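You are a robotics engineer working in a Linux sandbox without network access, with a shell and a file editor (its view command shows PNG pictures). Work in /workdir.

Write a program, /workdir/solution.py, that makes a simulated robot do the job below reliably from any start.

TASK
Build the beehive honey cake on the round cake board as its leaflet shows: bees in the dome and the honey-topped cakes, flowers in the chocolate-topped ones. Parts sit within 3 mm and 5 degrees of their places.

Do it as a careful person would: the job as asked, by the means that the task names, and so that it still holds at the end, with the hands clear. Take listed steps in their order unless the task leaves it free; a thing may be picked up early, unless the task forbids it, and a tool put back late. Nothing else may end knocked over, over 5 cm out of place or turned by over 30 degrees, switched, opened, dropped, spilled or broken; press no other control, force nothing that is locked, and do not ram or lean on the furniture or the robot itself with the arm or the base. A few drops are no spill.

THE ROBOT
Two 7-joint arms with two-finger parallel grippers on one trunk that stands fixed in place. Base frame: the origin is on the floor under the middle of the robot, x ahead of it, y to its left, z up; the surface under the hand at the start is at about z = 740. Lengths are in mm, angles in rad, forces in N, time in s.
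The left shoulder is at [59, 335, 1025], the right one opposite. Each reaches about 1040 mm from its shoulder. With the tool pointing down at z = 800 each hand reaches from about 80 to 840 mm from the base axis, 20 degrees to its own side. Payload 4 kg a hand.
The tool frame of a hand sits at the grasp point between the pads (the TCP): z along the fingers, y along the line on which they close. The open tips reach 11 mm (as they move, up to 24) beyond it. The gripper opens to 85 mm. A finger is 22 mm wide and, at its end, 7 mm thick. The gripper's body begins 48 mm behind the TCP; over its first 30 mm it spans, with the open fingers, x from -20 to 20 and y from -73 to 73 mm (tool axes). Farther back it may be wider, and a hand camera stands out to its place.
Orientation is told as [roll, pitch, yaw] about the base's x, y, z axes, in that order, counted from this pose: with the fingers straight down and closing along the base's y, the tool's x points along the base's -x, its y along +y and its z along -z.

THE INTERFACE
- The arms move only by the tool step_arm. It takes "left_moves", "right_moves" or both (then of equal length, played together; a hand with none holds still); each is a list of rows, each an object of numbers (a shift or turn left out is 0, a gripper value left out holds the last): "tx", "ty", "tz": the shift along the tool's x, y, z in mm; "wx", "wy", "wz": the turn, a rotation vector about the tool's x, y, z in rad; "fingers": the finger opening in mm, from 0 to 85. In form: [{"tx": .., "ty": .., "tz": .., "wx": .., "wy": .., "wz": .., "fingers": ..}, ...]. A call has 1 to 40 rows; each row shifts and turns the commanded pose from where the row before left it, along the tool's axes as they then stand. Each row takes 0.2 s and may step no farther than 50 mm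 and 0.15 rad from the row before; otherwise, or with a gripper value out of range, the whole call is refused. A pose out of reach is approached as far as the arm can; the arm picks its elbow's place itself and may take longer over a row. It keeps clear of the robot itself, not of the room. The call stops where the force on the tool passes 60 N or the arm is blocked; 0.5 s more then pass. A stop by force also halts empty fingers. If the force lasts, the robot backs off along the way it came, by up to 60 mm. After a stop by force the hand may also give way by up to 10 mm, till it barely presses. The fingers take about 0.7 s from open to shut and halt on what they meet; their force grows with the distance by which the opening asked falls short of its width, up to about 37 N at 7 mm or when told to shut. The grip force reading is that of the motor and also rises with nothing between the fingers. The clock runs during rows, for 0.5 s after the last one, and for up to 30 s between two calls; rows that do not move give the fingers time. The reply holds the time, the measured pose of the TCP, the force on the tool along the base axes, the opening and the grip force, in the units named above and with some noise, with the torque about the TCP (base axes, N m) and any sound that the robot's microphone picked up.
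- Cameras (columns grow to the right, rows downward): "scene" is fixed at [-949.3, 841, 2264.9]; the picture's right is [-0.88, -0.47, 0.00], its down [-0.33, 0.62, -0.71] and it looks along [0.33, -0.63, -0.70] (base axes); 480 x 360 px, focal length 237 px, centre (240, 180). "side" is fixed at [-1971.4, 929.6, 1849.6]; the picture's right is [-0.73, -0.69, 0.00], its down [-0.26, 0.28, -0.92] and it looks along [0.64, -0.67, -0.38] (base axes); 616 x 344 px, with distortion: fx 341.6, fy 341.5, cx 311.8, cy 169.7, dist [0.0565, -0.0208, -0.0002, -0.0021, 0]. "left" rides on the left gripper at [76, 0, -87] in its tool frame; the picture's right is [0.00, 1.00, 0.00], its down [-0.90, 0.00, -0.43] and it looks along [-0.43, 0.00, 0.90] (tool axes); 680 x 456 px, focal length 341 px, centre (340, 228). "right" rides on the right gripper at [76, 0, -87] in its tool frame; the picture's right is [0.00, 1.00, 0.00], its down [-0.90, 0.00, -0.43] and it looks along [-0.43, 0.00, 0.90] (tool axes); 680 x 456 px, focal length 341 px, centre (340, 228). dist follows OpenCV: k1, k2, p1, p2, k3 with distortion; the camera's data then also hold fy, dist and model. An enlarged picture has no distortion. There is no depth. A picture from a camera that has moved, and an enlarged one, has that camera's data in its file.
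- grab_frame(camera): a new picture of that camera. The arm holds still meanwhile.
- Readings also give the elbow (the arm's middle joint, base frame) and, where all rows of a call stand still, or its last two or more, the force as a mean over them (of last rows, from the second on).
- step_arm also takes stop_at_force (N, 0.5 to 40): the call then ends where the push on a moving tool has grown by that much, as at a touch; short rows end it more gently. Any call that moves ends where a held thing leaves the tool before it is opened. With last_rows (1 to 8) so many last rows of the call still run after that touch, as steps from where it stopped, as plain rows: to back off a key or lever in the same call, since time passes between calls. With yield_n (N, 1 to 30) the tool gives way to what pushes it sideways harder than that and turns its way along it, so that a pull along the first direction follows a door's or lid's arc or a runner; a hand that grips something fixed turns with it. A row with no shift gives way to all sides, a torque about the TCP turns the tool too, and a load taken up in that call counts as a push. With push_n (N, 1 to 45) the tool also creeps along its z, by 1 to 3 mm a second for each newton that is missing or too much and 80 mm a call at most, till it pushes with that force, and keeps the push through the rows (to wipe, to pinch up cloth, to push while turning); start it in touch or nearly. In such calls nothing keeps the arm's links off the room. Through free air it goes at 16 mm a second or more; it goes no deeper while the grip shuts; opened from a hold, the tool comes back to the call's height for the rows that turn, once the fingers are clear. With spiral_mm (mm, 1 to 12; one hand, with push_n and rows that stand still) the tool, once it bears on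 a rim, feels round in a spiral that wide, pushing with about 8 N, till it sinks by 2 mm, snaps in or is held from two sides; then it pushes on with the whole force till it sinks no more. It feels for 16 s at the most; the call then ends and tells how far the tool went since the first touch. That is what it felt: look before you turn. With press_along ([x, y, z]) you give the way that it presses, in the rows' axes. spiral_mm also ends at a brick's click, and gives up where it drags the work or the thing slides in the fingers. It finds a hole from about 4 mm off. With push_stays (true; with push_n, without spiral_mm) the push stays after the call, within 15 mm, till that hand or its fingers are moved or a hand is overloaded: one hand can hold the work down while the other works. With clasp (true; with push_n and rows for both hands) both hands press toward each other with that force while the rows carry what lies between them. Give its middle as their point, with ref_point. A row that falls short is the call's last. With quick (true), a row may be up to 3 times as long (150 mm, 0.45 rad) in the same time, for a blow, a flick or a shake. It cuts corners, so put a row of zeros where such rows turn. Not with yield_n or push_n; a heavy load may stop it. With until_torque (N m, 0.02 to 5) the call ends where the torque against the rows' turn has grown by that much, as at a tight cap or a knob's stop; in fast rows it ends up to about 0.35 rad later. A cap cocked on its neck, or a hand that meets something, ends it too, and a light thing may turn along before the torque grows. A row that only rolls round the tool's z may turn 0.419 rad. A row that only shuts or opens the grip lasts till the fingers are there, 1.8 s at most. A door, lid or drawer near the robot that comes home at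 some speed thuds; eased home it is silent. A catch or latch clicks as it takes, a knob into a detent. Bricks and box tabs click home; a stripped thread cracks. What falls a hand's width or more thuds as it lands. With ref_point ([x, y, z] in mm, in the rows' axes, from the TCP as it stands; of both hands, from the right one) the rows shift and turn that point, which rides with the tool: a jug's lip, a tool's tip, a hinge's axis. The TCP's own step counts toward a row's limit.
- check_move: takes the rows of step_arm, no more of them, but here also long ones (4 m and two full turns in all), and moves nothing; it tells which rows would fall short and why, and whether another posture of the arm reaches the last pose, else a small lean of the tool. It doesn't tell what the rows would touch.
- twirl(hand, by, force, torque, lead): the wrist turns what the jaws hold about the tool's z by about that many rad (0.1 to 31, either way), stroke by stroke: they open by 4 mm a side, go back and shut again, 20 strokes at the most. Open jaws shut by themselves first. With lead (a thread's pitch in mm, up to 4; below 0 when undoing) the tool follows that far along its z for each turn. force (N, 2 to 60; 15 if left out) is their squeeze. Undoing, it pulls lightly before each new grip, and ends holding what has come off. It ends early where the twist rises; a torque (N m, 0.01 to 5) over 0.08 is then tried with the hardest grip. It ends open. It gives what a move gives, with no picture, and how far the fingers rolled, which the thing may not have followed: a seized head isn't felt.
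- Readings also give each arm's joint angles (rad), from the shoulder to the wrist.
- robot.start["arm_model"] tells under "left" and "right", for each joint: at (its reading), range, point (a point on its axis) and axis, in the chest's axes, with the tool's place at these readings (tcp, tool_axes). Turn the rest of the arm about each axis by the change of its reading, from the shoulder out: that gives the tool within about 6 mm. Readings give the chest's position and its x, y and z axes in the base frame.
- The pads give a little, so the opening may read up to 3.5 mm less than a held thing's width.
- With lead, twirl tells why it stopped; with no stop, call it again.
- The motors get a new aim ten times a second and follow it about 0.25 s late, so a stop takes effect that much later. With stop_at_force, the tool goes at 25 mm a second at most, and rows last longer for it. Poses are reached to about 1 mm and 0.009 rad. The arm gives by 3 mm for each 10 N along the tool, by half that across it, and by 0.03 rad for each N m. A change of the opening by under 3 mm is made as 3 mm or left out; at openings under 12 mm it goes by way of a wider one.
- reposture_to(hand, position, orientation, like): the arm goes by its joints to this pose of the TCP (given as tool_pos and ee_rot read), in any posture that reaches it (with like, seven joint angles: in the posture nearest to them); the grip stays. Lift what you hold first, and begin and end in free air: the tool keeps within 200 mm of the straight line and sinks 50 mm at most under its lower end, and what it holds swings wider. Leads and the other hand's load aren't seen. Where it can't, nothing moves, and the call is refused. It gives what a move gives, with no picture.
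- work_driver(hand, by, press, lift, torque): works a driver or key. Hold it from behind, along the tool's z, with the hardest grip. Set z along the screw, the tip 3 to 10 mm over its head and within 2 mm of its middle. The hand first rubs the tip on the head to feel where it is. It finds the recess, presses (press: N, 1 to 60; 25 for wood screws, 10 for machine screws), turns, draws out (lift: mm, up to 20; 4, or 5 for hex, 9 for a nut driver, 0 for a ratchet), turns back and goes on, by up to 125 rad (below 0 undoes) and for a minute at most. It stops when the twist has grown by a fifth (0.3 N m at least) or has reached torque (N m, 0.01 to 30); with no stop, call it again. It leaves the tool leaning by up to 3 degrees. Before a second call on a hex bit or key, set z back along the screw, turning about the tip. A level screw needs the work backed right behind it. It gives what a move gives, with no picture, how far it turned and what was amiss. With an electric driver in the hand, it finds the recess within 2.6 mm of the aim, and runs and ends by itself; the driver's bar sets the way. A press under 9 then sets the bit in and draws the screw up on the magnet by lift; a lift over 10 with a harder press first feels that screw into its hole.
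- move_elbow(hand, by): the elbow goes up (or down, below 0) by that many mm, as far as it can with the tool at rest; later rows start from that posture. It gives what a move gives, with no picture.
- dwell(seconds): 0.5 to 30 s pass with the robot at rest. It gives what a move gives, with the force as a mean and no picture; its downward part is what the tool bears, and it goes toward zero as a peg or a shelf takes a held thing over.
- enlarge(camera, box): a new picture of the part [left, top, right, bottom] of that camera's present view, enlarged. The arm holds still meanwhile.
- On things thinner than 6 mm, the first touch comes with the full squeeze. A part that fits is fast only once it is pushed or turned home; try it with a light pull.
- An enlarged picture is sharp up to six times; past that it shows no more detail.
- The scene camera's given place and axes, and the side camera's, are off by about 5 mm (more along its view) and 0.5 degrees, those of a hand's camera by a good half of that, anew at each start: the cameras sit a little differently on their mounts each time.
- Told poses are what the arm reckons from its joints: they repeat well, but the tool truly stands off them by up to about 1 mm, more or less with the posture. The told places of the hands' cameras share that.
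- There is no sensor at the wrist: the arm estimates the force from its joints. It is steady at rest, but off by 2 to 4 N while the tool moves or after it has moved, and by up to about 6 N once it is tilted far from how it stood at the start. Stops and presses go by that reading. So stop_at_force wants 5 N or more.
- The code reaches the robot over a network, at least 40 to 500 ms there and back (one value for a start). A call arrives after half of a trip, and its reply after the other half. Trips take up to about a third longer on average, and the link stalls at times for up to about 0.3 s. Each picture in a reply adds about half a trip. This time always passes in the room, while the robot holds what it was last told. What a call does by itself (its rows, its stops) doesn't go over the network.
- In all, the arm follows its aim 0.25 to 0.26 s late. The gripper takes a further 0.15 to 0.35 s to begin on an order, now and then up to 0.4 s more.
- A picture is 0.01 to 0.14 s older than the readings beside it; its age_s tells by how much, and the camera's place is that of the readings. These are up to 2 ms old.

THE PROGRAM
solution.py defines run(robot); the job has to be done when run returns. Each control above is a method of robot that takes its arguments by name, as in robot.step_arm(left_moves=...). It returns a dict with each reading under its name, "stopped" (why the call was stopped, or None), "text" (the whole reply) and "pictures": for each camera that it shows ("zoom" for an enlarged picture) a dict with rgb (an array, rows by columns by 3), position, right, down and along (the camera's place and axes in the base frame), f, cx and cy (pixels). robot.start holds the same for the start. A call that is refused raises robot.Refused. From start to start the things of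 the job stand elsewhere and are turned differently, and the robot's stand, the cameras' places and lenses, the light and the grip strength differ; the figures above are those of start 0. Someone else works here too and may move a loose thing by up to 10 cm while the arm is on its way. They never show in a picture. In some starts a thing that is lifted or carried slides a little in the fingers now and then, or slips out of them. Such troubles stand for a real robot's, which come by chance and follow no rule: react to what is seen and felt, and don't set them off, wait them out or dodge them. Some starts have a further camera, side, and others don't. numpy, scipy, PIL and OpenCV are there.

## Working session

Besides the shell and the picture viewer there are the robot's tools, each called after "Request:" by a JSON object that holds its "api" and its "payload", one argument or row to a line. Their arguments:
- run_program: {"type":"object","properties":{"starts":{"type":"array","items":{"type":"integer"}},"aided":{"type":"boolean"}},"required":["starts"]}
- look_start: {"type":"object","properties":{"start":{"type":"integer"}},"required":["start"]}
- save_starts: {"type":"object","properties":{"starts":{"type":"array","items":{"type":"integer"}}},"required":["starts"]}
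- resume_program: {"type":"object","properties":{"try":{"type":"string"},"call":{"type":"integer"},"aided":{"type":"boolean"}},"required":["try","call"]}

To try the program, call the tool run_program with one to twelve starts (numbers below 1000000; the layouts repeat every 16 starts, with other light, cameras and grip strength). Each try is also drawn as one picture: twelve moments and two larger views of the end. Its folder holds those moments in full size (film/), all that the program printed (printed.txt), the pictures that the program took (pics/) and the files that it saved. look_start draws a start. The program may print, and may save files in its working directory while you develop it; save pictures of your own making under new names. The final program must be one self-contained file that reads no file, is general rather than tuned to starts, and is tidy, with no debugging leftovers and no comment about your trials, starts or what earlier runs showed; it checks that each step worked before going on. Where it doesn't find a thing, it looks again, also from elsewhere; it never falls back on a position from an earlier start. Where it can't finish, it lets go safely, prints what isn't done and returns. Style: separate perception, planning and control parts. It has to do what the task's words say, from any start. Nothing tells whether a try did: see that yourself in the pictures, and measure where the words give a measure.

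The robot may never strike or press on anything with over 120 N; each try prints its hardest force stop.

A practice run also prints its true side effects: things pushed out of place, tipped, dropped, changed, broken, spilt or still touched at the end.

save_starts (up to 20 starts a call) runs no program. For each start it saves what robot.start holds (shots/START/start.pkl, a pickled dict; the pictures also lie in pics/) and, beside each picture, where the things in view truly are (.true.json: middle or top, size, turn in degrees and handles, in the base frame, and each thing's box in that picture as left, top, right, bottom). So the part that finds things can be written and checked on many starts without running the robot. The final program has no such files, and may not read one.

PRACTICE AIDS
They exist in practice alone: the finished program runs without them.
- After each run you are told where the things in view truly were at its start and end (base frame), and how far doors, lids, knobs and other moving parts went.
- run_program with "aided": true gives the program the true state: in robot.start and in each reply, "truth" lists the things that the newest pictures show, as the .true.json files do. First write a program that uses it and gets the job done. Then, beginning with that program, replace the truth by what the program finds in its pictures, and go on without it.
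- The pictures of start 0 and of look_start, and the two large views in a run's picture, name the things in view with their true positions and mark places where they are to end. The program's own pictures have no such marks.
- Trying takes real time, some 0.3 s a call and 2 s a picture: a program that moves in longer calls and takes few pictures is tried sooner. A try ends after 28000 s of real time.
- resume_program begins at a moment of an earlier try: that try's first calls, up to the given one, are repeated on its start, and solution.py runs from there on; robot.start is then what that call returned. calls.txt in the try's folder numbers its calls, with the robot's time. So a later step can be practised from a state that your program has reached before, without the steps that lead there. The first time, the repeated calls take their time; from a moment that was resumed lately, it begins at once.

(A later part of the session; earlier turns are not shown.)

```bash
cd /workdir && grep -n "PLAN narrow" runs/062_start213/log.txt; awk '/PLAN narrow/{f=1} /PLAN solid/{f=0} f' runs/062_start213/log.txt | cut -c1-170; for d in runs/062_*; do echo == $d; awk '/PLAN/{p=$4" "$5} / held /{ if (p !~ /sugar/) {s=$0; sub(/.*held/,"",s); if (p!=q) printf "\n%s:", substr(p,1,5); q=p; printf "%s |", s}}' $d/log.txt | tr -s ' ' | cut -c1-330; echo; done | head -40
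```

```text
85: 275 c151 PLAN narrow layer [ 964. -120.  740.] 1s right cost 3.5 w74.0 lean 62 az 45 cam^ > goal lean 62 az 91 cam^
108: 344 c179 PLAN narrow layer [622. 378. 740.] 0s left cost 0.0 w74.0 lean 0 az 1 cam- > goal lean 1 az -14 cam-
 275 c151 PLAN narrow layer [ 964. -120.  740.] 1s right cost 3.5 w74.0 lean 62 az 45 cam^ > goal lean 62 az 91 cam^
 287 c154   p69 narrow la [ 964.08 -119.59  740.  ] yaw 0.0 tilt 0.0 q 1.00 seen 0.98 d [0.3 0.5 0. ]  
 289 c156   p70 narrow la [ 964.01 -119.59  740.  ] yaw 0.0 tilt 0.0 q 1.00 seen 0.99 d [-0.1  0.   0. ]  
 292 c157   lowered off [-0.1  0.5 -0.1] F [ 1.3  2.5 -1.3] gap 82.4 grip 0.0
 294 c158   gap asked 71.6 is 71.2 force 2.1
 296 c160   steady 71.2 1.0
 305 c163   p71 held q 0.95 d [0.1 0.1 0.7] turn [-0.2  0.5 -0.3] 
 305 c163   p71 board NONE 
 305 c163   p71 medium la NONE 
 305 c163 MISHAP the board isn't where it was
 305 c164   p72 held q 0.97 d [-0.1 -0.   0.1] turn [0.  0.1 0. ] 
 305 c164 MISHAP the arm has no free way
 314 c166 MISHAP stopped in row 15 (right hand): the force on the tool changed by as much as was asked
 316 c167 MISHAP stopped in row 5 (right hand): the force on the tool changed by as much as was asked
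 318 c168   gap asked 82.0 is 82.0 force 0.1
 320 c169 LAID DOWN
 326 c173   p73 board [640.07 157.84 766.  ] yaw -88.8 tilt 0.0 q 0.96 seen 0.89 d [-0.9  1.7  0. ]  
 326 c173 STUDY p73 0s board [641. 156. 766.] [640.21 157.93 766.  ] yaw -88.8 tilt 0.0 q 0.94 seen 0.92 
 344 c179   p75 narrow la NONE 
 344 c179   p76 narrow la NONE 
 344 c179 STUDY p75 1s narrow la [621. 379. 751.] [622.14 378.1  739.7 ] yaw 45.9 tilt 0.6 q 0.59 seen 0.99 
 344 c179 CHECK medium layer 0.3/0.0 True
 344 c179 CHECK medium layer 0.3/0.0 True
 344 c179 PLAN narrow layer [622. 378. 740.] 0s left cost 0.0 w74.0 lean 0 az 1 cam- > goal lean 1 az -14 cam-
 349 c181   p77 narrow la [621.93 377.72 739.7 ] yaw 45.9 tilt 0.0 q 1.00 seen 0.99 d [-0.2 -0.4  0. ]  
 351 c183   p78 narrow la [622.   377.81 739.7 ] yaw 45.9 tilt 0.0 q 1.00 seen 0.99 d [0.1 0.1 0. ]  
 354 c184   lowered off [ 0.5 -0.  -0.1] F [-0.9 -0.3  0.8] gap 82.4 grip 0.0
 356 c185   gap asked 71.6 is 72.0 force 1.3
 358 c187   steady 72.0 1.0
 364 c190   p79 held q 0.88 d [ 0.3 -0.1 -0.3] turn [ 0.  -0.2 -0. ] 
 364 c190   p79 board [640.57 156.45 766.  ] yaw -88.8 tilt 0.0 q 0.93 seen 0.59 d [ 0.4 -1.5  0. ]  
 364 c190   p79 medium la [640.55 156.33 808.  ] yaw -13.8 tilt 0.0 q 0.98 seen 0.40 d [ 0.3 -0.2  0. ]  
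 367 c192   p80 held q 1.00 d [ 0.1  0.  -0.2] turn [-0.   0.4  0. ] 
 367 c192   p80 board [640.49 156.35 766.  ] yaw -88.8 tilt 0.0 q 0.89 seen 0.59 d [-0.1 -0.1  0. ]  
 367 c192   p80 medium la [640.55 156.24 808.  ] yaw -13.8 tilt 0.0 q 1.00 seen 0.26 d [ 0.4 -0.2  0. ]  
 370 c193   lowered off [ 0.2 -0.1 -0. ] F [ 1.3 -1.2 -0.6] gap 72.0 grip 0.9
 371 c194   gap asked 82.0 is 82.0 force 0.1
 373 c196   p81 narrow la [640.83 156.54 824.  ] yaw 31.2 tilt 0.0 q 1.00 seen 0.99 d [0.3 0.2 0. ]  
 373 c196 CHECK narrow layer 0.4/0.0 True
 373 c196 FILL 4 narrow layer True
 373 c196 CHECK narrow layer 0.4/0.0 True
 373 c196 CHECK narrow layer 0.4/0.0 True
 373 c196 CHECK narrow layer 0.4/0.0 True
== runs/062_start213

doorw: q 1.00 d [ 0.2 -0.1 0.3] turn [ 0.1 0.1 -0. ] | q 1.00 d [ 0.1 0. -0.1] turn [-0. 0.2 -0. ] | q 1.00 d [-0. 0. -0.] turn [-0. 0. -0.] |
wides: q 1.00 d [ 1. -0. -0.1] turn [-0.1 0.1 -0. ] | q 0.96 d [ 0.1 -0. -0.2] turn [ 0. 0.2 -0. ] | q 1.00 d [ 0. -0. -0.] turn [ 0.1 0. -0. ] |
wide : q 1.00 d [-0.2 0.1 0.1] turn [ 0. -0.4 0. ] | q 1.00 d [ 0.2 -0. -0.2] turn [-0.1 0.6 -0. ] | q 1.00 d [-0. 0. -0.] turn [-0. 0.1 -0. ] |
mediu: q 1.00 d [0.4 0.1 0.3] turn [0. 0. 0.] | q 0.92 d [ 0.1 0. -0.1] turn [-0. 0.2 0. ] | q 1.00 d [ 0. -0. -0.1] turn [ 0. 0.1 -0. ] |
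narro: q 0.95 d [0.1 0.1 0.7] turn [-0.2 0.5 -0.3] | q 0.97 d [-0.1 -0. 0.1] turn [0. 0.1 0. ] | q 0.88 d [ 0.3 -0.1 -0.3] turn [ 0. -0.2 -0. ] | q 1.00 d [ 0.1 0. -0.2] turn [-0. 0.4 0. ] |
solid: q 1.00 d [0.1 0. 0.3] turn [-0.1 -0.3 -0. ] | q 0.98 d [-0.3 -0. 0. ] turn [ 0.2 -0.8 0.1] | q 0.98 d [-0.2 -0. 0.2] turn [ 0.2 -0.6 0.1] |
dome : q 0.91 d [-0.3 -0.1 0.1] turn [ 0.1 -0.4 0.1] | q 0.89 d [-0.4 0. 0.4] turn [-0.1 -0.2 -0. ] |
honey: q 0.92 d [ 0.4 -0. 0.1] turn [-0. 1.3 0.1] | q 0.95 d [ 0.1 -0. -0. ] turn [0. 0.1 0.1] | q 0.98 d [-0.2 0.2 -0.2] turn [-0.1 -0.2 -0. ] | q 0.99 d [ 0.1 -0. -0.1] turn [0. 0.1 0.1] | q 0.97 d [0.2 0.1 0.1] turn [-0.2 -0.1 -0. ] | q 0.98 d [ 0.1 -0. -0. ] turn [ 0.1 0.1 -0.1] | q 1.00 d [-0.2 0. -0.3] turn [ 0.1 -0.1 -0.1
choco: q 0.91 d [0.5 0.1 0.1] turn [-0.2 0.9 0.4] | q 0.90 d [ 0.2 -0.1 -0.2] turn [ 0.1 0.2 -0.1] | q 0.96 d [0.3 0.1 0.2] turn [-0.1 1.2 0. ] | q 0.96 d [ 0.1 -0. -0.2] turn [ 0. -0.1 0.4] | q 0.99 d [0.5 0. 0.9] turn [0. 2. 0.] | q 0.94 d [-0. 0. 0.] turn [-0. 0. 0.] |

== runs/062_start234

doorw: q 1.00 d [-0.1 -0.2 0.2] turn [ 0.1 0.2 -0. ] | q 1.00 d [ 0.1 0.1 -0.1] turn [-0. 0.2 -0. ] | q 1.00 d [ 0. -0. -0.1] turn [-0. 0.1 -0. ] |
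wides: q 0.95 d [0.3 0.1 0.6] turn [-0.1 0.3 0. ] | q 0.99 d [ 0.1 -0.1 -0.1] turn [ 0.1 0.1 -0. ] | q 1.00 d [-0. 0. -0.] turn [ 0. -0. 0.] |
wide : q 1.00 d [ 0.1 0.1 -0.1] turn [-0.1 -0.4 -0. ] | q 1.00 d [ 0.2 0.1 -0.2] turn [-0.1 0.8 -0. ] | q 1.00 d [-0.1 -0. -0.1] turn [ 0. -0.1 0. ] |
mediu: q 1.00 d [ 0.1 -0. 0.1] turn [-0.1 -0. 0. ] | q 1.00 d [ 0.1 -0. -0.1] turn [ 0.1 0.1 -0. ] | q 1.00 d [ 0. 0. -0.1] turn [-0.1 0.2 0. ] |
narro: q 0.94 d [-0. 0. 0.1] turn [-0.2 -0.6 -0.1] | q 1.00 d [-0.2 -0. 0.1] turn [ 0.1 -0.1 0. ] |
solid: q 1.00 d [-0.7 0.1 -0.1] turn [ 0.1 -1.2 0. ] | q 0.98 d [-0.1 -0.1 0.1] turn [ 0.1 -0.2 0. ] |
dome : thing left the tool | q 0.89 d [-0.6 -0. -0.2] turn [ 0. -0. 0.] | q 0.88 d [-0.7 0. 0.4] turn [-0.1 -0.3 -0. ] |
honey: q 0.88 d [ 0.8 0.1 -0.2] turn [-0.4 0.7 0.3] | q 0.87 d [ 0.1 -0. -0.1] turn [0.1 0.3 0.3] | q 0.95 d [ 0.2 0. -0.2] turn [-0. -0.1 -0.1] | q 0.96 d [ 0.2 -0. -0.2] turn [0.1 0.1 0. ] | q 0.98 d [ 0.4 -0.1 0.6] turn [ 0.2 -0. 0.3] | q 0.99 d [-0.1 0. 0.2] turn [-0. 0. 0.1] |
choco: q 0.92 d [0.5 0.1 0.1] turn [-0.1 1.1 0.2] | q 0.88 d [ 0.2 -0.1 -0.2] turn [ 0.2 0.3 -0.2] | q 0.66 d [ 1.8 -0. 0.4] turn [-0.1 2.7 -0.1] | q 0.74 d [-0.5 -0.2 -0.1] turn [ 0.6 -2. -0.2] | q 0.92 d [-0.1 0.1 -0.1] turn [-0.2 0.3 0.1] | q 0.88 d [ 0.2 0. -0.4] turn [-0.1 -0.1 0. ] |

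== runs/062_start404

doorw: q 1.00 d [-0.8 0.2 0.2] turn [0. 0.2 0. ] | q 1.00 d [ 0. -0.1 -0.1] turn [-0. 0.1 0. ] | q 1.00 d [ 0. 0. -0.] turn [ 0. 0. -0.] |
wides: q 0.91 d [0.6 0. 0.2] turn [-0. 0.2 0. ] | q 1.00 d [ 0.2 -0. -0.2] turn [0. 0.3 0. ] | q 1.00 d [-0.1 -0. 0.1] turn [ 0.1 -0. -0. ] |
wide : q 1.00 d [0.9 0. 0.1] turn [ 0.1 0.2 -0. ] | q 1.00 d [ 0.1 -0. -0.2] turn [0. 0.2 0. ] | q 1.00 d [-0. 0. -0.] turn [ 0. -0. 0.] |
mediu: q 1.00 d [0.8 0.1 0.3] turn [-0. 0. 0.] | q 1.00 d [ 0.2 0.1 -0.2] turn [-0.1 0.1 0. ] | q 1.00 d [-0. -0.1 -0. ] turn [ 0.1 0.1 -0. ] |
narro: q 0.96 d [ 0.7 -0. 0.9] turn [-0.2 1.3 -0. ] | q 1.00 d [-0.4 -0. 0.3] turn [ 0.3 -0.5 0.1] |
solid: thing left the tool | thing left the tool | q 1.00 d [1.5 0.1 0.3] turn [-0.4 -0.3 -0.2] | q 0.99 d [-0.4 -0.2 0.3] turn [ 0.4 -0.9 0.2] |
dome : q 0.86 d [-0.3 -0. -0.1] turn [-0. 0. -0.] | q 0.86 d [-0.6 0. 0.4] turn [-0.1 -0.4 -0. ] |
honey: q 0.98 d [ 0. -0.7 -0. ] turn [ 1.4 -0.3 0.5] | q 0.97 d [ 0.3 -0. -0.3] turn [ 0. 0.2 -0.2] | thing left the tool | q 0.95 d [ 0.5 -0. -0.1] turn [ 0. -0.1 -0. ] | q 0.96 d [ 0.1 -0. -0.1] turn [0.1 0.1 0.1] | q 0.89 d [ 0.4 0.1 -0. ] turn [ 0. 1. -0.3] | q 0.98 d [ 0.1 -0. -0.1] turn [ 0.1 0.2 -0. ] |
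choco: q 0.92 d [ 0. -0. 0.1] turn [ 0.3 0.5 -0.4] | q 0.89 d [ 0. 0.1 -0.1] turn [-0. -0. 0.] | q 0.93 d [0.3 0. 0.4] turn [ 0.2 1.1 -0. ] | q 0.92 d [ 0.1 0. -0.1] turn [0. 0. 0.1] | q 0.94 d [-0.2 -0. 0.1] turn [ 0.1 0.4 -0.2] | q 0.99 d [ 0.1 -0. 0.1] turn [0. 0.3 0. ] |

== runs/062_start406

doorw: q 1.00 d [-0.2 0.1 0.4] turn [-0. 0.2 0. ] | q 0.97 d [ 0.2 0.1 -0.2] turn [-0.1 0.3 0. ] | q 0.99 d [-0. -0. 0.] turn [ 0. 0. -0.] |
wides: q 1.00 d [0.8 0.1 0.4] turn [-0.2 0.3 0. ] | q 0.99 d [ 0.1 -0. -0.2] turn [ 0.1 0.2 -0. ] | q 1.00 d [-0.1 -0. -0. ] turn [ 0.1 -0. -0. ] |
```

```bash
cd /workdir && cat dev/ev.py | head -60; ls runs/062_start213 | head -20; sed -n 1,262p src/34_steps.py
```

```text
# python3 -m dev.ev RUN cols pics... : draw the recorded fits on the recorded pictures
from dev.v import *
def events(run): return pickle.load(open(f'runs/{run}/events.pkl','rb'))
def things_of(D):
    T=[Thing(KINDS[k],p,None,*s[:2]) for k,p,b,*s in D]
    for t,(k,p,b,*s) in zip(T,D): t.base=None if b is None else T[b]
    return T
if __name__=='__main__':
    run=sys.argv[1];R=Run(run);E=events(run);c=int(sys.argv[2]);ims=[]
    for a in sys.argv[3:]:
        a=list(map(int,a.split('-')))
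        for i in range(a[0],a[-1]+1):
            v=R[i];it=[]
            for e in E:
                if e['pic']!=i or os.environ.get('RAW'): continue
                if e['ev']=='track' and e['i'] is not None: k,p=e['things'][e['i']][:2];it.append((KINDS[k].shape,e['fit'][0] if e['fit'] else p,'%.2f'%e['fit'][1] if e['fit'] else 'NONE'))
                if e['ev']=='held': it.append(((k:=KINDS[e['kind']]).shape.pinched(inv(e['held']),1 if k.tip or k.held_inside else v.gap/2/k.radius),v.tool@(e['held'] if e['fit'] is None else e['fit']),'NONE' if e['fit'] is None else ''))
            ims.append(draw(v,it))
    montage(ims,'view/a.png',cols=c,w=min(680,1360//c))
calls.txt
ck102.pkl
ck118.pkl
ck135.pkl
ck151.pkl
ck179.pkl
ck196.pkl
ck218.pkl
ck235.pkl
ck252.pkl
ck271.pkl
ck288.pkl
ck306.pkl
ck327.pkl
ck347.pkl
ck367.pkl
ck386.pkl
ck403.pkl
ck425.pkl
ck443.pkl
LEANS = np.array([0, 15, 26, 35, 42, 48, 55, 62]) * DEGREE
FINGER_PLAY = 4.0            # room between an open finger and the part
PAD_LIFT = 1.4               # least height of the pads over what the part rests on
HOVER = 50.0                 # height from which the hand comes straight down
STEP_COST = 3.0              # what one more transfer counts for against awkwardness

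# Holds inside a ring: the tool's lean, where its tip is (off the ring's axis, over its foot), and
# where a finger's back meets the wall (off the closing line, behind the finger's face).
RING_HOLDS = [(0, (0, 9.5), (11, 7)), (20, (3.5, 5.8), (8, 13)), (26, (6.5, 7.8), (8, 13)),
              (35, (9, 8.8), (6, 13))]

Pinch = namedtuple("Pinch", "centre axis width spread cost")
Grasp = namedtuple("Grasp", "tool width loose cost")    # the openings in touch and clear of it
Step = namedtuple("Step", "arm grasp site pose cost")


@dataclass(eq=False)
class Site:
    """Poses in which a part can rest at one spot, measured from the first of the anchors that
    is in view. A topper may be let go that high over its seat, to slide down its hole."""
    poses: list
    base: Thing = None
    anchors: tuple = ()
    drop: float = 0.0
    cost: float = 0.0

    @property
    def floor(self):
        return TABLE if self.base is None else self.base.top[2]

    @property
    def lie(self):
        """Which way is up here, in the part's frame."""
        return tuple(self.poses[0][2, :3].round(1).tolist())


def hole_site(kind, cake, yaws, cost=0.0):
    poses = [level(cake.top + kind.seat * Z, yaw) for yaw in yaws]
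    drop = 2 if cake.kind is DOME else kind.tip - kind.seat - 6
    return Site(poses, cake, (cake,), drop, cost)


def goal_site(place, board):
    yaws = yaw_of(board.pose) + place.kind.yaws
    if place.kind.tip:
        return hole_site(place.kind, place.below.part, yaws)
    anchors = (board, place.below.part) if place.below else (board,)
    return Site([level(apply(board.pose, place.point), yaw) for yaw in yaws], anchors[-1], anchors)


def holder_sites(world, part):
    """The holes of the placed cakes in which a topper can stand to be taken anew."""
    own = HONEY if part.kind is BEE else CHOCOLATE
    return [hole_site(part.kind, cake, around(24), 2.0 * (cake.kind is not own))
            for cake in world.all_of(HONEY) + world.all_of(CHOCOLATE)
            if part.kind.tip and cake.base and set(world.resting_on(cake)) <= {part}]


def table_lies(part, aslant):
    """How a part may be laid down: as it rests by itself, or as it lies; a topper also aslant, if
    it may tip over. What is on its head is righted some way and left to settle; the dome so far
    that the hand needs room beneath it."""
    def lie(turn, lift=0.0):
        return frame((lift - (kind.shape.cloud @ turn[2]).min()) * Z, turn)

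    kind, tilt, now = part.kind, tilt_of(part.pose), part.pose[:3, :3]
    if tilt < 0.6:
        rest = next(rest for rest in kind.rests if not kind.tip or rest[2, 2] < 0.8)
        return [rest, lie(spin(spin_vector(rest) / 2))] if kind.tip and aslant else [rest]
    if tilt < 1.9:
        return [lie(now)] if kind.tip else [lie(now), kind.rests[0]]
    if kind.tip:
        axis = unit(swing(now[:, 2], Z))
        return [lie(spin(angle * axis) @ now) for angle in np.minimum(tilt - 1.2, (1.45, 1.1))]
    left, lift = (TAU / 2 - 2 * LEANS[-1], 26) if kind is DOME else (TAU / 4, 0)
    return [lie(now), kind.rests[0],
            *(lie(spin(left * Y) @ spin(yaw * Z), lift) for yaw in around(6))]


def table_sites(world, part, aslant=False):
    """Free spots where a part can be laid down, turned, to be taken anew."""
    return [Site([level(spot, yaw) @ lie for yaw in around(16)], drop=part.kind.tip / 4)
            for spot in world.free_spots(part, 3) for lie in table_lies(part, aslant)]


def closing_along(axis, lean):
    """The rotation of a tool that closes along a level axis and leans about it."""
    return spin(lean * axis) @ np.c_[np.cross(Z, axis), axis, -Z]


def pinch_on(cloud, axis, origin):
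    """Where fingers that close along a level axis meet a cloud of points round an origin."""
    along = cloud @ axis
    near, far = (cloud[abs(along - end) < 0.3].mean(0) for end in (along.min(), along.max()))
    centre, spread = (near + far) / 2, norm(np.cross(far - near, axis)) / 2
    return Pinch(centre, axis, np.ptp(along), spread,
                 0.4 * spread + 0.25 * flat_distance(centre, origin))


def pinches(kind, pose, count):
    """The level lines along which the fingers can close on a topper's head, or on a cake:
    across its flats or, if it has fallen over, its corners too."""
    sideways = pose[:3, 0] if abs(pose[2, 2]) > 0.8 else np.cross(Z, pose[:3, 2])
    first = np.arctan2(sideways[1], sideways[0])
    if kind.tip:
        head = apply(pose, np.vstack([piece.vertices for piece in kind.shape.pieces[:-1]]))
        return [pinch_on(head, axis, pose[:3, 3]) for axis in heading(first + around(count) / 2)]
    centre, yaws = apply(pose, kind.waist * Z), kind.yaws[:len(kind.yaws) // 2]
    if pose[2, 2] > 0.8:
        return [Pinch(centre, axis, 2 * kind.radius, 0, 0) for axis in heading(first + yaws)]
    spans = [(yaw, 2 * kind.radius) for yaw in yaws]
    if kind.shows_yaw:
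        spans += [(yaw + TAU / 12, width / np.cos(TAU / 12)) for yaw, width in spans]
    return [Pinch(centre, unit(pose[:3, :3] @ heading(yaw) * (1, 1, 0)), width, 0, 0)
            for yaw, width in spans if abs(pose[2, :3] @ heading(yaw)) < 0.3]


def inner_grasps(kind):
    """Ways to hold a ring with the backs of the fingers against the wall of its hole."""
    axes = [axis for axis in heading(around(24)) if kind is not DOORWAY or abs(axis[1]) < 0.72]
    for axis, (lean, (ahead, up), (aside, behind)) in itertools.product(axes, RING_HOLDS):
        width = 2 * (np.sqrt(kind.bore ** 2 - aside ** 2) - behind)
        for signed in {lean, -lean}:
            turn = closing_along(axis, signed * DEGREE)
            tip = ahead * unit(turn[:, 2] * (1, 1, 0)) + up * Z
            yield Grasp(frame(tip - fingertip(width) * turn[:, 2], turn), width,
                        max(width - 2 * FINGER_PLAY - 1, 0), lean / 20)


def spares_stick(kind, grasp):
    """Whether a topper's stick stays clear of the pads."""
    x, y, z = apply(inv(grasp.tool), np.outer(np.linspace(-7, -kind.tip, 12), Z)).T
    beside, between = abs(x) > 14, abs(y) < grasp.width / 2 - 2.5
    return (beside | between | (z > fingertip(grasp.width) + 2)).all()


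def outer_grasps(kind, pose, floor, count=10):
    """Ways to hold a part between the fingers, for each pinch and each lean of the tool."""
    back = inv(pose)
    for pinch in pinches(kind, pose, count):
        bite = min(kind.bite, pinch.centre[2] - floor - PAD_LIFT - 0.1)
        gaps = pinch.width, pinch.width + 2 * FINGER_PLAY
        for axis, lean in itertools.product((pinch.axis, -pinch.axis), np.r_[LEANS, -LEANS[1:]]):
            if lean and pinch.spread > 4.2:
                continue
            turn, sine, cosine = closing_along(axis, lean), abs(np.sin(lean)), np.cos(lean)
            depth = max(bite / (sine + cosine), (bite - 11 * sine) / cosine)
            if lean:
                offsets = [(np.sign(-turn[2, 0]) * (11 - (bite - depth * cosine) / sine), 0)]
            else:
                offsets = [(share * (9.5 - pinch.spread), abs(share))
                           for share in ((0, -0.5, 0.5, -1, 1) if kind.tip else (0,))]
            for offset, cost in offsets:
                point = pinch.centre - turn @ (offset, 0, fingertip(pinch.width) - depth)
                grasp = Grasp(back @ frame(point, turn), *gaps, pinch.cost + cost + abs(lean))
                if not kind.tip or spares_stick(kind, grasp):
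                    yield grasp


def makeshift_grasps(topper):
    """Holds on a topper that lies far off or against something. The pads close on whatever comes
    between them, be that only one end of it, or the point of its stick."""
    rim, origin = topper.footprint, topper.position
    rim = rim[rim[:, 2] > topper.floor + PAD_LIFT]
    foot = np.r_[origin[:2], max(topper.floor + PAD_LIFT, origin[2] - 8)]
    for axis, lean in itertools.product(heading(around(40)), (0, 0.7, -0.7)):
        turn, across = closing_along(axis, lean), np.cross(Z, axis)
        for offset in np.arange(-15, 16, 1.5):
            tip = foot + offset * across + 11 * abs(np.sin(lean)) * Z
            x, _, z = ((rim - tip) @ turn).T
            beside = np.maximum(abs(x) - 11, z if lean else -np.inf)
            if beside.min() > -3:
                continue
            pinch = pinch_on(rim[beside < 1], axis, origin)
            sure = pinch_on(rim[beside < -1.5] * (1, 1, 0), axis, origin)
            slope, skew = (pinch.width - sure.width) / 2.5, 2 * sure.spread / max(sure.width, 1)
            high = pinch.centre[2] > topper.floor + 4.5
            if high and sure.width > 10 and slope < 0.6 and skew < 0.3:
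                point = tip + turn @ (0, (pinch.centre - tip) @ axis, -fingertip(pinch.width))
                cost = 2.5 + 2 * pinch.cost + 6 * (slope + skew) + 3 * abs(lean)
                yield Grasp(inv(topper.pose) @ frame(point, turn), pinch.width,
                            pinch.width + 2 * FINGER_PLAY, cost)


def grasps_of(kind, pose, floor):
    """Ways to hold a part that rests so, with the tool's pose in the part's frame."""
    return inner_grasps(kind) if kind.held_inside else outer_grasps(kind, pose, floor)


def efforts(world, arms, part, site, grasps):
    """The costs of taking the part from a site and of putting it there, by arm, pose and grasp."""
    if not grasps:
        return np.empty((2, len(arms), len(site.poses), 0))
    widths = np.array([grasp.width for grasp in grasps])
    tools = np.array(site.poses)[:, None] @ np.array([grasp.tool for grasp in grasps])
    drops = np.maximum(site.floor + PAD_LIFT - pad_bottom(tools, widths), 0)
    tools[..., 2, 3] += drops
    hovering = tools.copy()
    hovering[..., 2, 3] += HOVER
    costs = np.array([arm.linkage.strain(tools) + arm.linkage.strain(hovering) for arm in arms]) / 2
    flattest = -0.2 if part.kind is DOME and site.lie[2] < 1 else -0.4
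    costs[:, (drops > site.drop + 0.6) | (tools[..., 2, 2] > flattest)] = np.inf
    tried = np.nonzero(np.isfinite(costs).any(0))
    gaps, which = np.unique([round(grasp.loose) for grasp in grasps], return_inverse=True)
    pads, bodies = (placed(tools[tried], np.array([balls(gap) for gap in gaps])[which[tried[1]]])
                    for balls in (pad_balls, body_balls))
    room = np.min([world.room(pads, [part, site.base]), world.room(bodies, [part]) - 2,
                   headroom(bodies) - 2], axis=0)
    sight = unit(tools[tried][:, :3, :3] @ (-76, 0, 107))
    cramped = np.interp(room, (0.3, 2, 5, 10, 20), (5, 3, 1.2, 0.3, 0), np.inf)
    costs[:, tried[0], tried[1]] += cramped + np.interp(-sight[:, 2], (0, 0.2, 0.7), (3, 0.8, 0))
    return np.where(drops > 0.6, np.inf, costs), costs + 0.12 * drops + site.cost


def first_holds(world, arms, part):
    """The grasps by which a part can be taken from where it is, and their costs by arm.
    A topper that lies where it is hard to get at is offered the best of many more."""
    kind, here = part.kind, Site([part.pose], part.base)
    grasps, most = list(grasps_of(kind, part.pose, part.floor)), None
    costs = efforts(world, arms, part, here, grasps)[0][:, 0]
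    if kind.tip and tilt_of(part.pose) > 1 and (costs.min(0) < 2).sum() < 8:
        grasps, most = [*outer_grasps(kind, part.pose, part.floor, 60), *makeshift_grasps(part)], 99
        costs = efforts(world, arms, part, here, grasps)[0][:, 0]
    totals = costs.min(0) + [grasp.cost for grasp in grasps]
    chosen = [index for index in np.argsort(totals)[:most] if totals[index] < np.inf]
    return [grasps[index] for index in chosen], costs[:, chosen]


def ranked_steps(world, arms, part, goals, stops, holds):
    """The next transfer of a part that is to reach one of the goal sites, perhaps by way of the
    stops, in the order of the whole chain's cost. It begins with one of the holds."""
    kind, sites, grasps, opening = part.kind, [*goals, *stops], list(holds[0]), holds[1]
    if not grasps:
        return []
    meant_for = [None] * len(grasps)
    for lie, site in {site.lie: site for site in stops}.items():
        grasps += [grasp for grasp in grasps_of(kind, site.poses[0], site.floor) if grasp.cost < 2]
        meant_for += [lie] * (len(grasps) - len(meant_for))
    takes, puts = (np.concatenate(costs, axis=1) for costs in
                   zip(*(efforts(world, arms, part, site, grasps) for site in sites)))
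    puts += [grasp.cost for grasp in grasps]
    targets = [(site, pose) for site in sites for pose in site.poses]
    lies = [site.lie for site, _ in targets]
    takes[:, [[lie != meant for meant in meant_for] for lie in lies]] = np.inf
    remaining = np.array([0 if site in goals else np.inf for site, _ in targets])
    for _ in range(3):
        onward = (puts + remaining[:, None]).min(1, keepdims=True)
        remaining = np.minimum(remaining, STEP_COST + (takes + onward).min((0, 2)))
    totals = opening[:, None] + (puts + remaining[:, None])[..., :opening.shape[1]]
    best = zip(*np.unravel_index(np.argsort(totals, axis=None)[:400], totals.shape))
    return [Step(arms[a], grasps[g], *targets[t], totals[a, t, g])
            for a, t, g in best if totals[a, t, g] < np.inf]


def laden_balls(kind, grasp):
    """Balls that cover the hand and the part in it."""
    load = apply(inv(grasp.tool), kind.shape.hull.vertices)
    return np.vstack([hand_balls(grasp.width), np.c_[load, np.ones(len(load))]])


def letting_go(site, pose, grasp):
    """The tool's pose when it lets a part go over that pose, with the pads clear of the floor."""
```

```bash
cd /workdir && export OMP_NUM_THREADS=1; python3 -m dev.ev 062_start213 2 71 74-76; sed -n 278,330p src/34_steps.py; sed -n 1,172p src/27_track.py
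```

```text
    return True


def plan_step(world, arms, part, goals, grip=None, made=(), failed=()):
    """The best workable transfer toward the goals, or None. The grip is (arm, grasp) if the part
    is held. Stops are only weighed if going straight is awkward. Further stops after those made,
    and grasps like those that failed, come last."""
    def cost(step):
        turns = [norm(spin_vector(inv(other.grasp.tool) @ step.grasp.tool)) for other in failed]
        return (step.cost + 1.5 * np.less(turns, 0.3).sum() + len(made) * (step.site not in goals)
                + 0.4 * step.arm.at_home)

    if grip:
        holds = [grip[1]], np.array([[0 if arm is grip[0] else np.inf] for arm in arms])
    else:
        holds = first_holds(world, arms, part)
    holders, best = holder_sites(world, part), None
    for stops, enough in (([], 1), (holders, 2), (holders + table_sites(world, part), 0)):
        steps = sorted(ranked_steps(world, arms, part, goals, stops, holds), key=cost)
        steps = [step for step in steps[:12] + steps[12::12] if not best or cost(step) < cost(best)]
        best = next((step for step in steps if workable(world, part, step, grip is not None)), best)
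        if best and cost(best) < enough * (STEP_COST + 1):
            break
    return best


def misplacement(place, board):
    """How far (mm) and by what angle a place's part is off it; a topper, off its cake's hole."""
    return deviation(place.kind, place.part.pose, goal_site(place, board).poses[0])


def leeway(thing):
    """The stiffness of a guess at a known thing, by what it rests on."""
    if not thing.in_hole:
        return resting(thing.kind)
    return slack((0.7, 0.7, 0.5), (0.015, 0.015, 0.3), lever=thing.base.top - thing.position)


def credible(fit, thing):
    """Whether a fit is good enough to be the thing. Little shows of a laden board, and a thing
    that may lie anyhow has to fit better than one that is seated."""
    loose = not (thing.in_hole or thing.base and not thing.kind.tip)
    return fit.seen > 0.15 and fit.quality > LIKELY + (-0.1 if thing.kind is BOARD else 0.1 * loose)


def likeliest(fits, margin=0.06):
    """The best of fits that come in the order of their likelihood: a later one has to be better
    by the margin, and none is asked for after an exact one."""
    best = None
    for fit in fits:
        if not best or fit.quality > best.quality + margin:
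            best = fit
        if best.quality > EXACT:
            break
    return best


def track(view, thing, things, earlier=()):
    """Fits a thing that still rests as it did, near where it is believed to be, in this view and
    any earlier ones that agree with it. Gives None if it isn't there."""
    kind, view, guess, tied = thing.kind, view.screened(thing, things), thing.pose, leeway(thing)

    def fits():
        yield refine([view], kind.shape, guess, tied)
        if not earlier:
            turns = kind.shows_yaw and kind in PARTS
            poses = [frame(thing.position, spin(yaw * Z) @ guess[:3, :3])
                     for yaw in around(24)[:24 // kind.folds + 1 if turns else 1]]
            yield locate(view, kind.shape, poses, 10, tied, keep=3)

    fit = likeliest(fits())
    if not credible(fit, thing):
        return None
    if earlier:
        joint = (refine([view, *earlier], kind.shape, pose, tied, (1.5, 1.2, 0.8, 0.7))
                 for pose in (guess, fit.pose))
        fit = likeliest([likeliest(joint, 0), fit], 0.12)
        fit = fit._replace(pose=shifted(fit.pose, (guess - fit.pose)[2, 3] * Z))
    return fit._replace(pose=settled(kind, fit.pose, guess[2, 3]))


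def has_shifted(view, thing, things, limit):
    """Whether the view takes in the spot where a thing is believed to be, and plainly shows the
    thing farther off it than the limit."""
    there = refine([view.screened(thing, things)], thing.kind.shape, thing.pose, leeway(thing))
    fit = there.seen > 0.17 and track(view, thing, things)
    return fit and fit.quality > SURE and flat_distance(fit.pose[:3, 3], thing.position) > limit


def shows_no_hole(view, kind, pose):
    """Whether the view shows a blank face where a small cake in this pose would have its hole."""
    face = apply(pose, lathe(*((radius, kind.height - 0.5) for radius in range(1, 7)), sides=12))
    return (kind.tumbles and unit(view.eye - face[0]) @ pose[:3, 2] > 0.2 and view.shows(face).all()
            and np.log(sample(view.tones, view.project(face)[None])[..., BRIGHT]).std() < 0.1)


def any_lie(view, kind, point):
    """The best fit of a thing whose middle is near the point, however it leans."""
    spacing, most = (0.5, 2.7) if kind.tip else (0.2, 0.7)
    tilts = [*np.arange(0, most, spacing), *((TAU / 4, TAU / 2) if kind.tumbles else ())]
    spins = around(round(12 / kind.folds)) / kind.folds if kind.shows_yaw else [0]
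    turns = [spin(way * Z) @ spin(tilt * Y) @ spin((yaw - way * (not kind.tumbles)) * Z)
             for tilt in tilts for way in around(max(1, round(TAU * np.sin(tilt) / spacing)))
             for yaw in spins]
    poses = [frame(point - turn @ kind.middle, turn) for turn in turns]
    loose = slack((8,) * 3, (0.3,) * 3)
    fit = locate(view, kind.shape, poses, 8 + kind.radius / 3, loose, keep=8)
    if kind is not BEE:
        return fit
    rolled = [fit.pose @ frame(rotation=spin(roll * X)) for roll in around(24)]
    return likeliest([fit, locate(view, kind.shape, rolled, 3, loose, keep=4)], 0)


def triangulate(first, second, kind, pose):
    """The fit to both views of a thing that the first shows in this pose, at any distance."""
    along, across = (unit(pose[:3, 3] - view.eye) for view in (first, second))
    rough = locate(second, kind.shape, [pose], 15, slack((0.3,) * 3, (0.01,) * 3),
                   plane=unit(across - along * (along @ across)))
    fit = refine([first, second], kind.shape, rough.pose, unbound(kind, pose),
                 (4, 3, 2, 1.5, 1, 0.7))
    return fit._replace(quality=fit.quality * min(1, 2 * fit.seen))


def examine(views, thing, things):
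    """Fits a thing near where it is believed to be, however it lies, to two views from different
    sides; one that bears a load can only have slid. Gives None if it isn't there."""
    kind, views = thing.kind, [view.screened(thing, things) for view in views]
    laden = any(other.base is thing and not other.lost for other in things)

    def fits():
        for view in views:
            rough = track(view, thing, things) or thing
            fit = refine(views, kind.shape, rough.pose, leeway(thing))
            yield fit._replace(pose=settled(kind, fit.pose, thing.pose[2, 3]))
        if kind is not BOARD and not laden:
            yield triangulate(*views, kind, thing.pose)
            for first, second in (views, views[::-1]):
                lie = any_lie(first, kind, apply(thing.pose, kind.middle))
                yield triangulate(first, second, kind, lie.pose)

    fit = likeliest(fits())
    if any(shows_no_hole(view, kind, fit.pose) for view in views):
        fit = triangulate(*views, kind, upended(kind, fit.pose))
    return fit if credible(fit, thing) else None


def colour_marks(view, kind, others):
    """Pixels at which the view shows a small part's colour where the other things don't account
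    for it, or a bee's stripes; the plainest first."""
    red, green, blue = np.moveaxis(np.log(view.rgb / view.grey), -1, 0)
    span = max(2.0, 0.52 * kind.radius * view.focal / (view.eye[2] - TABLE))
    if kind is BEE:
        marks = np.float32((green - blue > 0.45) & (red - green < 0.34) & (green > 0))
        stripe = np.ones((int(span) | 1,) * 2)
        bridged = cv2.morphologyEx(marks * np.exp(green), cv2.MORPH_CLOSE, stripe)
        for other in others:
            if other.kind in PARTS:
                view.blank(marks, other.hull + 4 * unit(other.hull - other.hull.mean(0)))
        marks += 4 * np.maximum(0.75 * bridged - np.exp(green), 0)
    elif kind is FLOWER:
        marks = np.float32((red - green > 0.1) & (green - blue < -0.02) & (red > 0.3))
    else:
        marks = np.float32((red - green > 0.1) & (green - blue > 0.3) & (red > -0.1))
    for other in others:
        if other.kind is kind or kind.tumbles and other.kind is not BOARD:
            view.blank(marks, other.hull)
    marks = cv2.GaussianBlur(marks * view.clear, (0, 0), span)
    marks -= 1.5 * cv2.GaussianBlur(marks, (0, 0), 3 * span)
    peaks = (marks > 0.05) & (marks == cv2.dilate(marks, np.ones((int(5 * span),) * 2)))
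    return np.argwhere(peaks)[np.argsort(-marks[peaks]), ::-1]


def standing_sightings(view, thing, others):
    """Poses in which the view may show a thing upright, on the table or on another thing."""
    kind = thing.kind
    below = [other for other in others
             if kind is not BOARD and not other.kind.tip and view.shows(other.hull).any()]
    for floor in sorted({TABLE, *(round(other.top[2]) for other in below)}):
        bases = [other for other in below if round(other.top[2]) == floor]
        known = [other for other in others if other.top[2] > floor + 8 or other.kind is kind]
        for found in detect([view], [kind], known, floor):
            if not bases or any(flat_distance(base.position, found.position) < base.kind.radius
                                for base in bases):
                yield found.pose if kind.shows_yaw else level(found.position, yaw_of(thing.pose))


def sightings(view, thing, others):
    """Poses near which the view may show a lost thing, however it has fallen."""
    kind = thing.kind
    if not kind.tip:
        yield from standing_sightings(view, thing, others)
    if kind.tip or kind.tumbles:
        for ray in view.rays(colour_marks(view, kind, others)[:3]):
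            line = view.at_height(view.eye + ray, np.arange(TABLE + 160, TABLE, -2)[:, None])
            landed = [other.kind.shape.distance(other.pose, line) < (7 if kind.tip else 19)
                      for other in others]
            landed.append(line[:, 2] < TABLE + {BEE: 9, DOME: 11}.get(kind, 21))
            point = line[np.argmax(np.any(landed, axis=0))]
            fit = Fit(level(point), 1, 1) if kind.tip else any_lie(view, kind, point)
            if fit.quality > SURE:
                yield fit.pose
```

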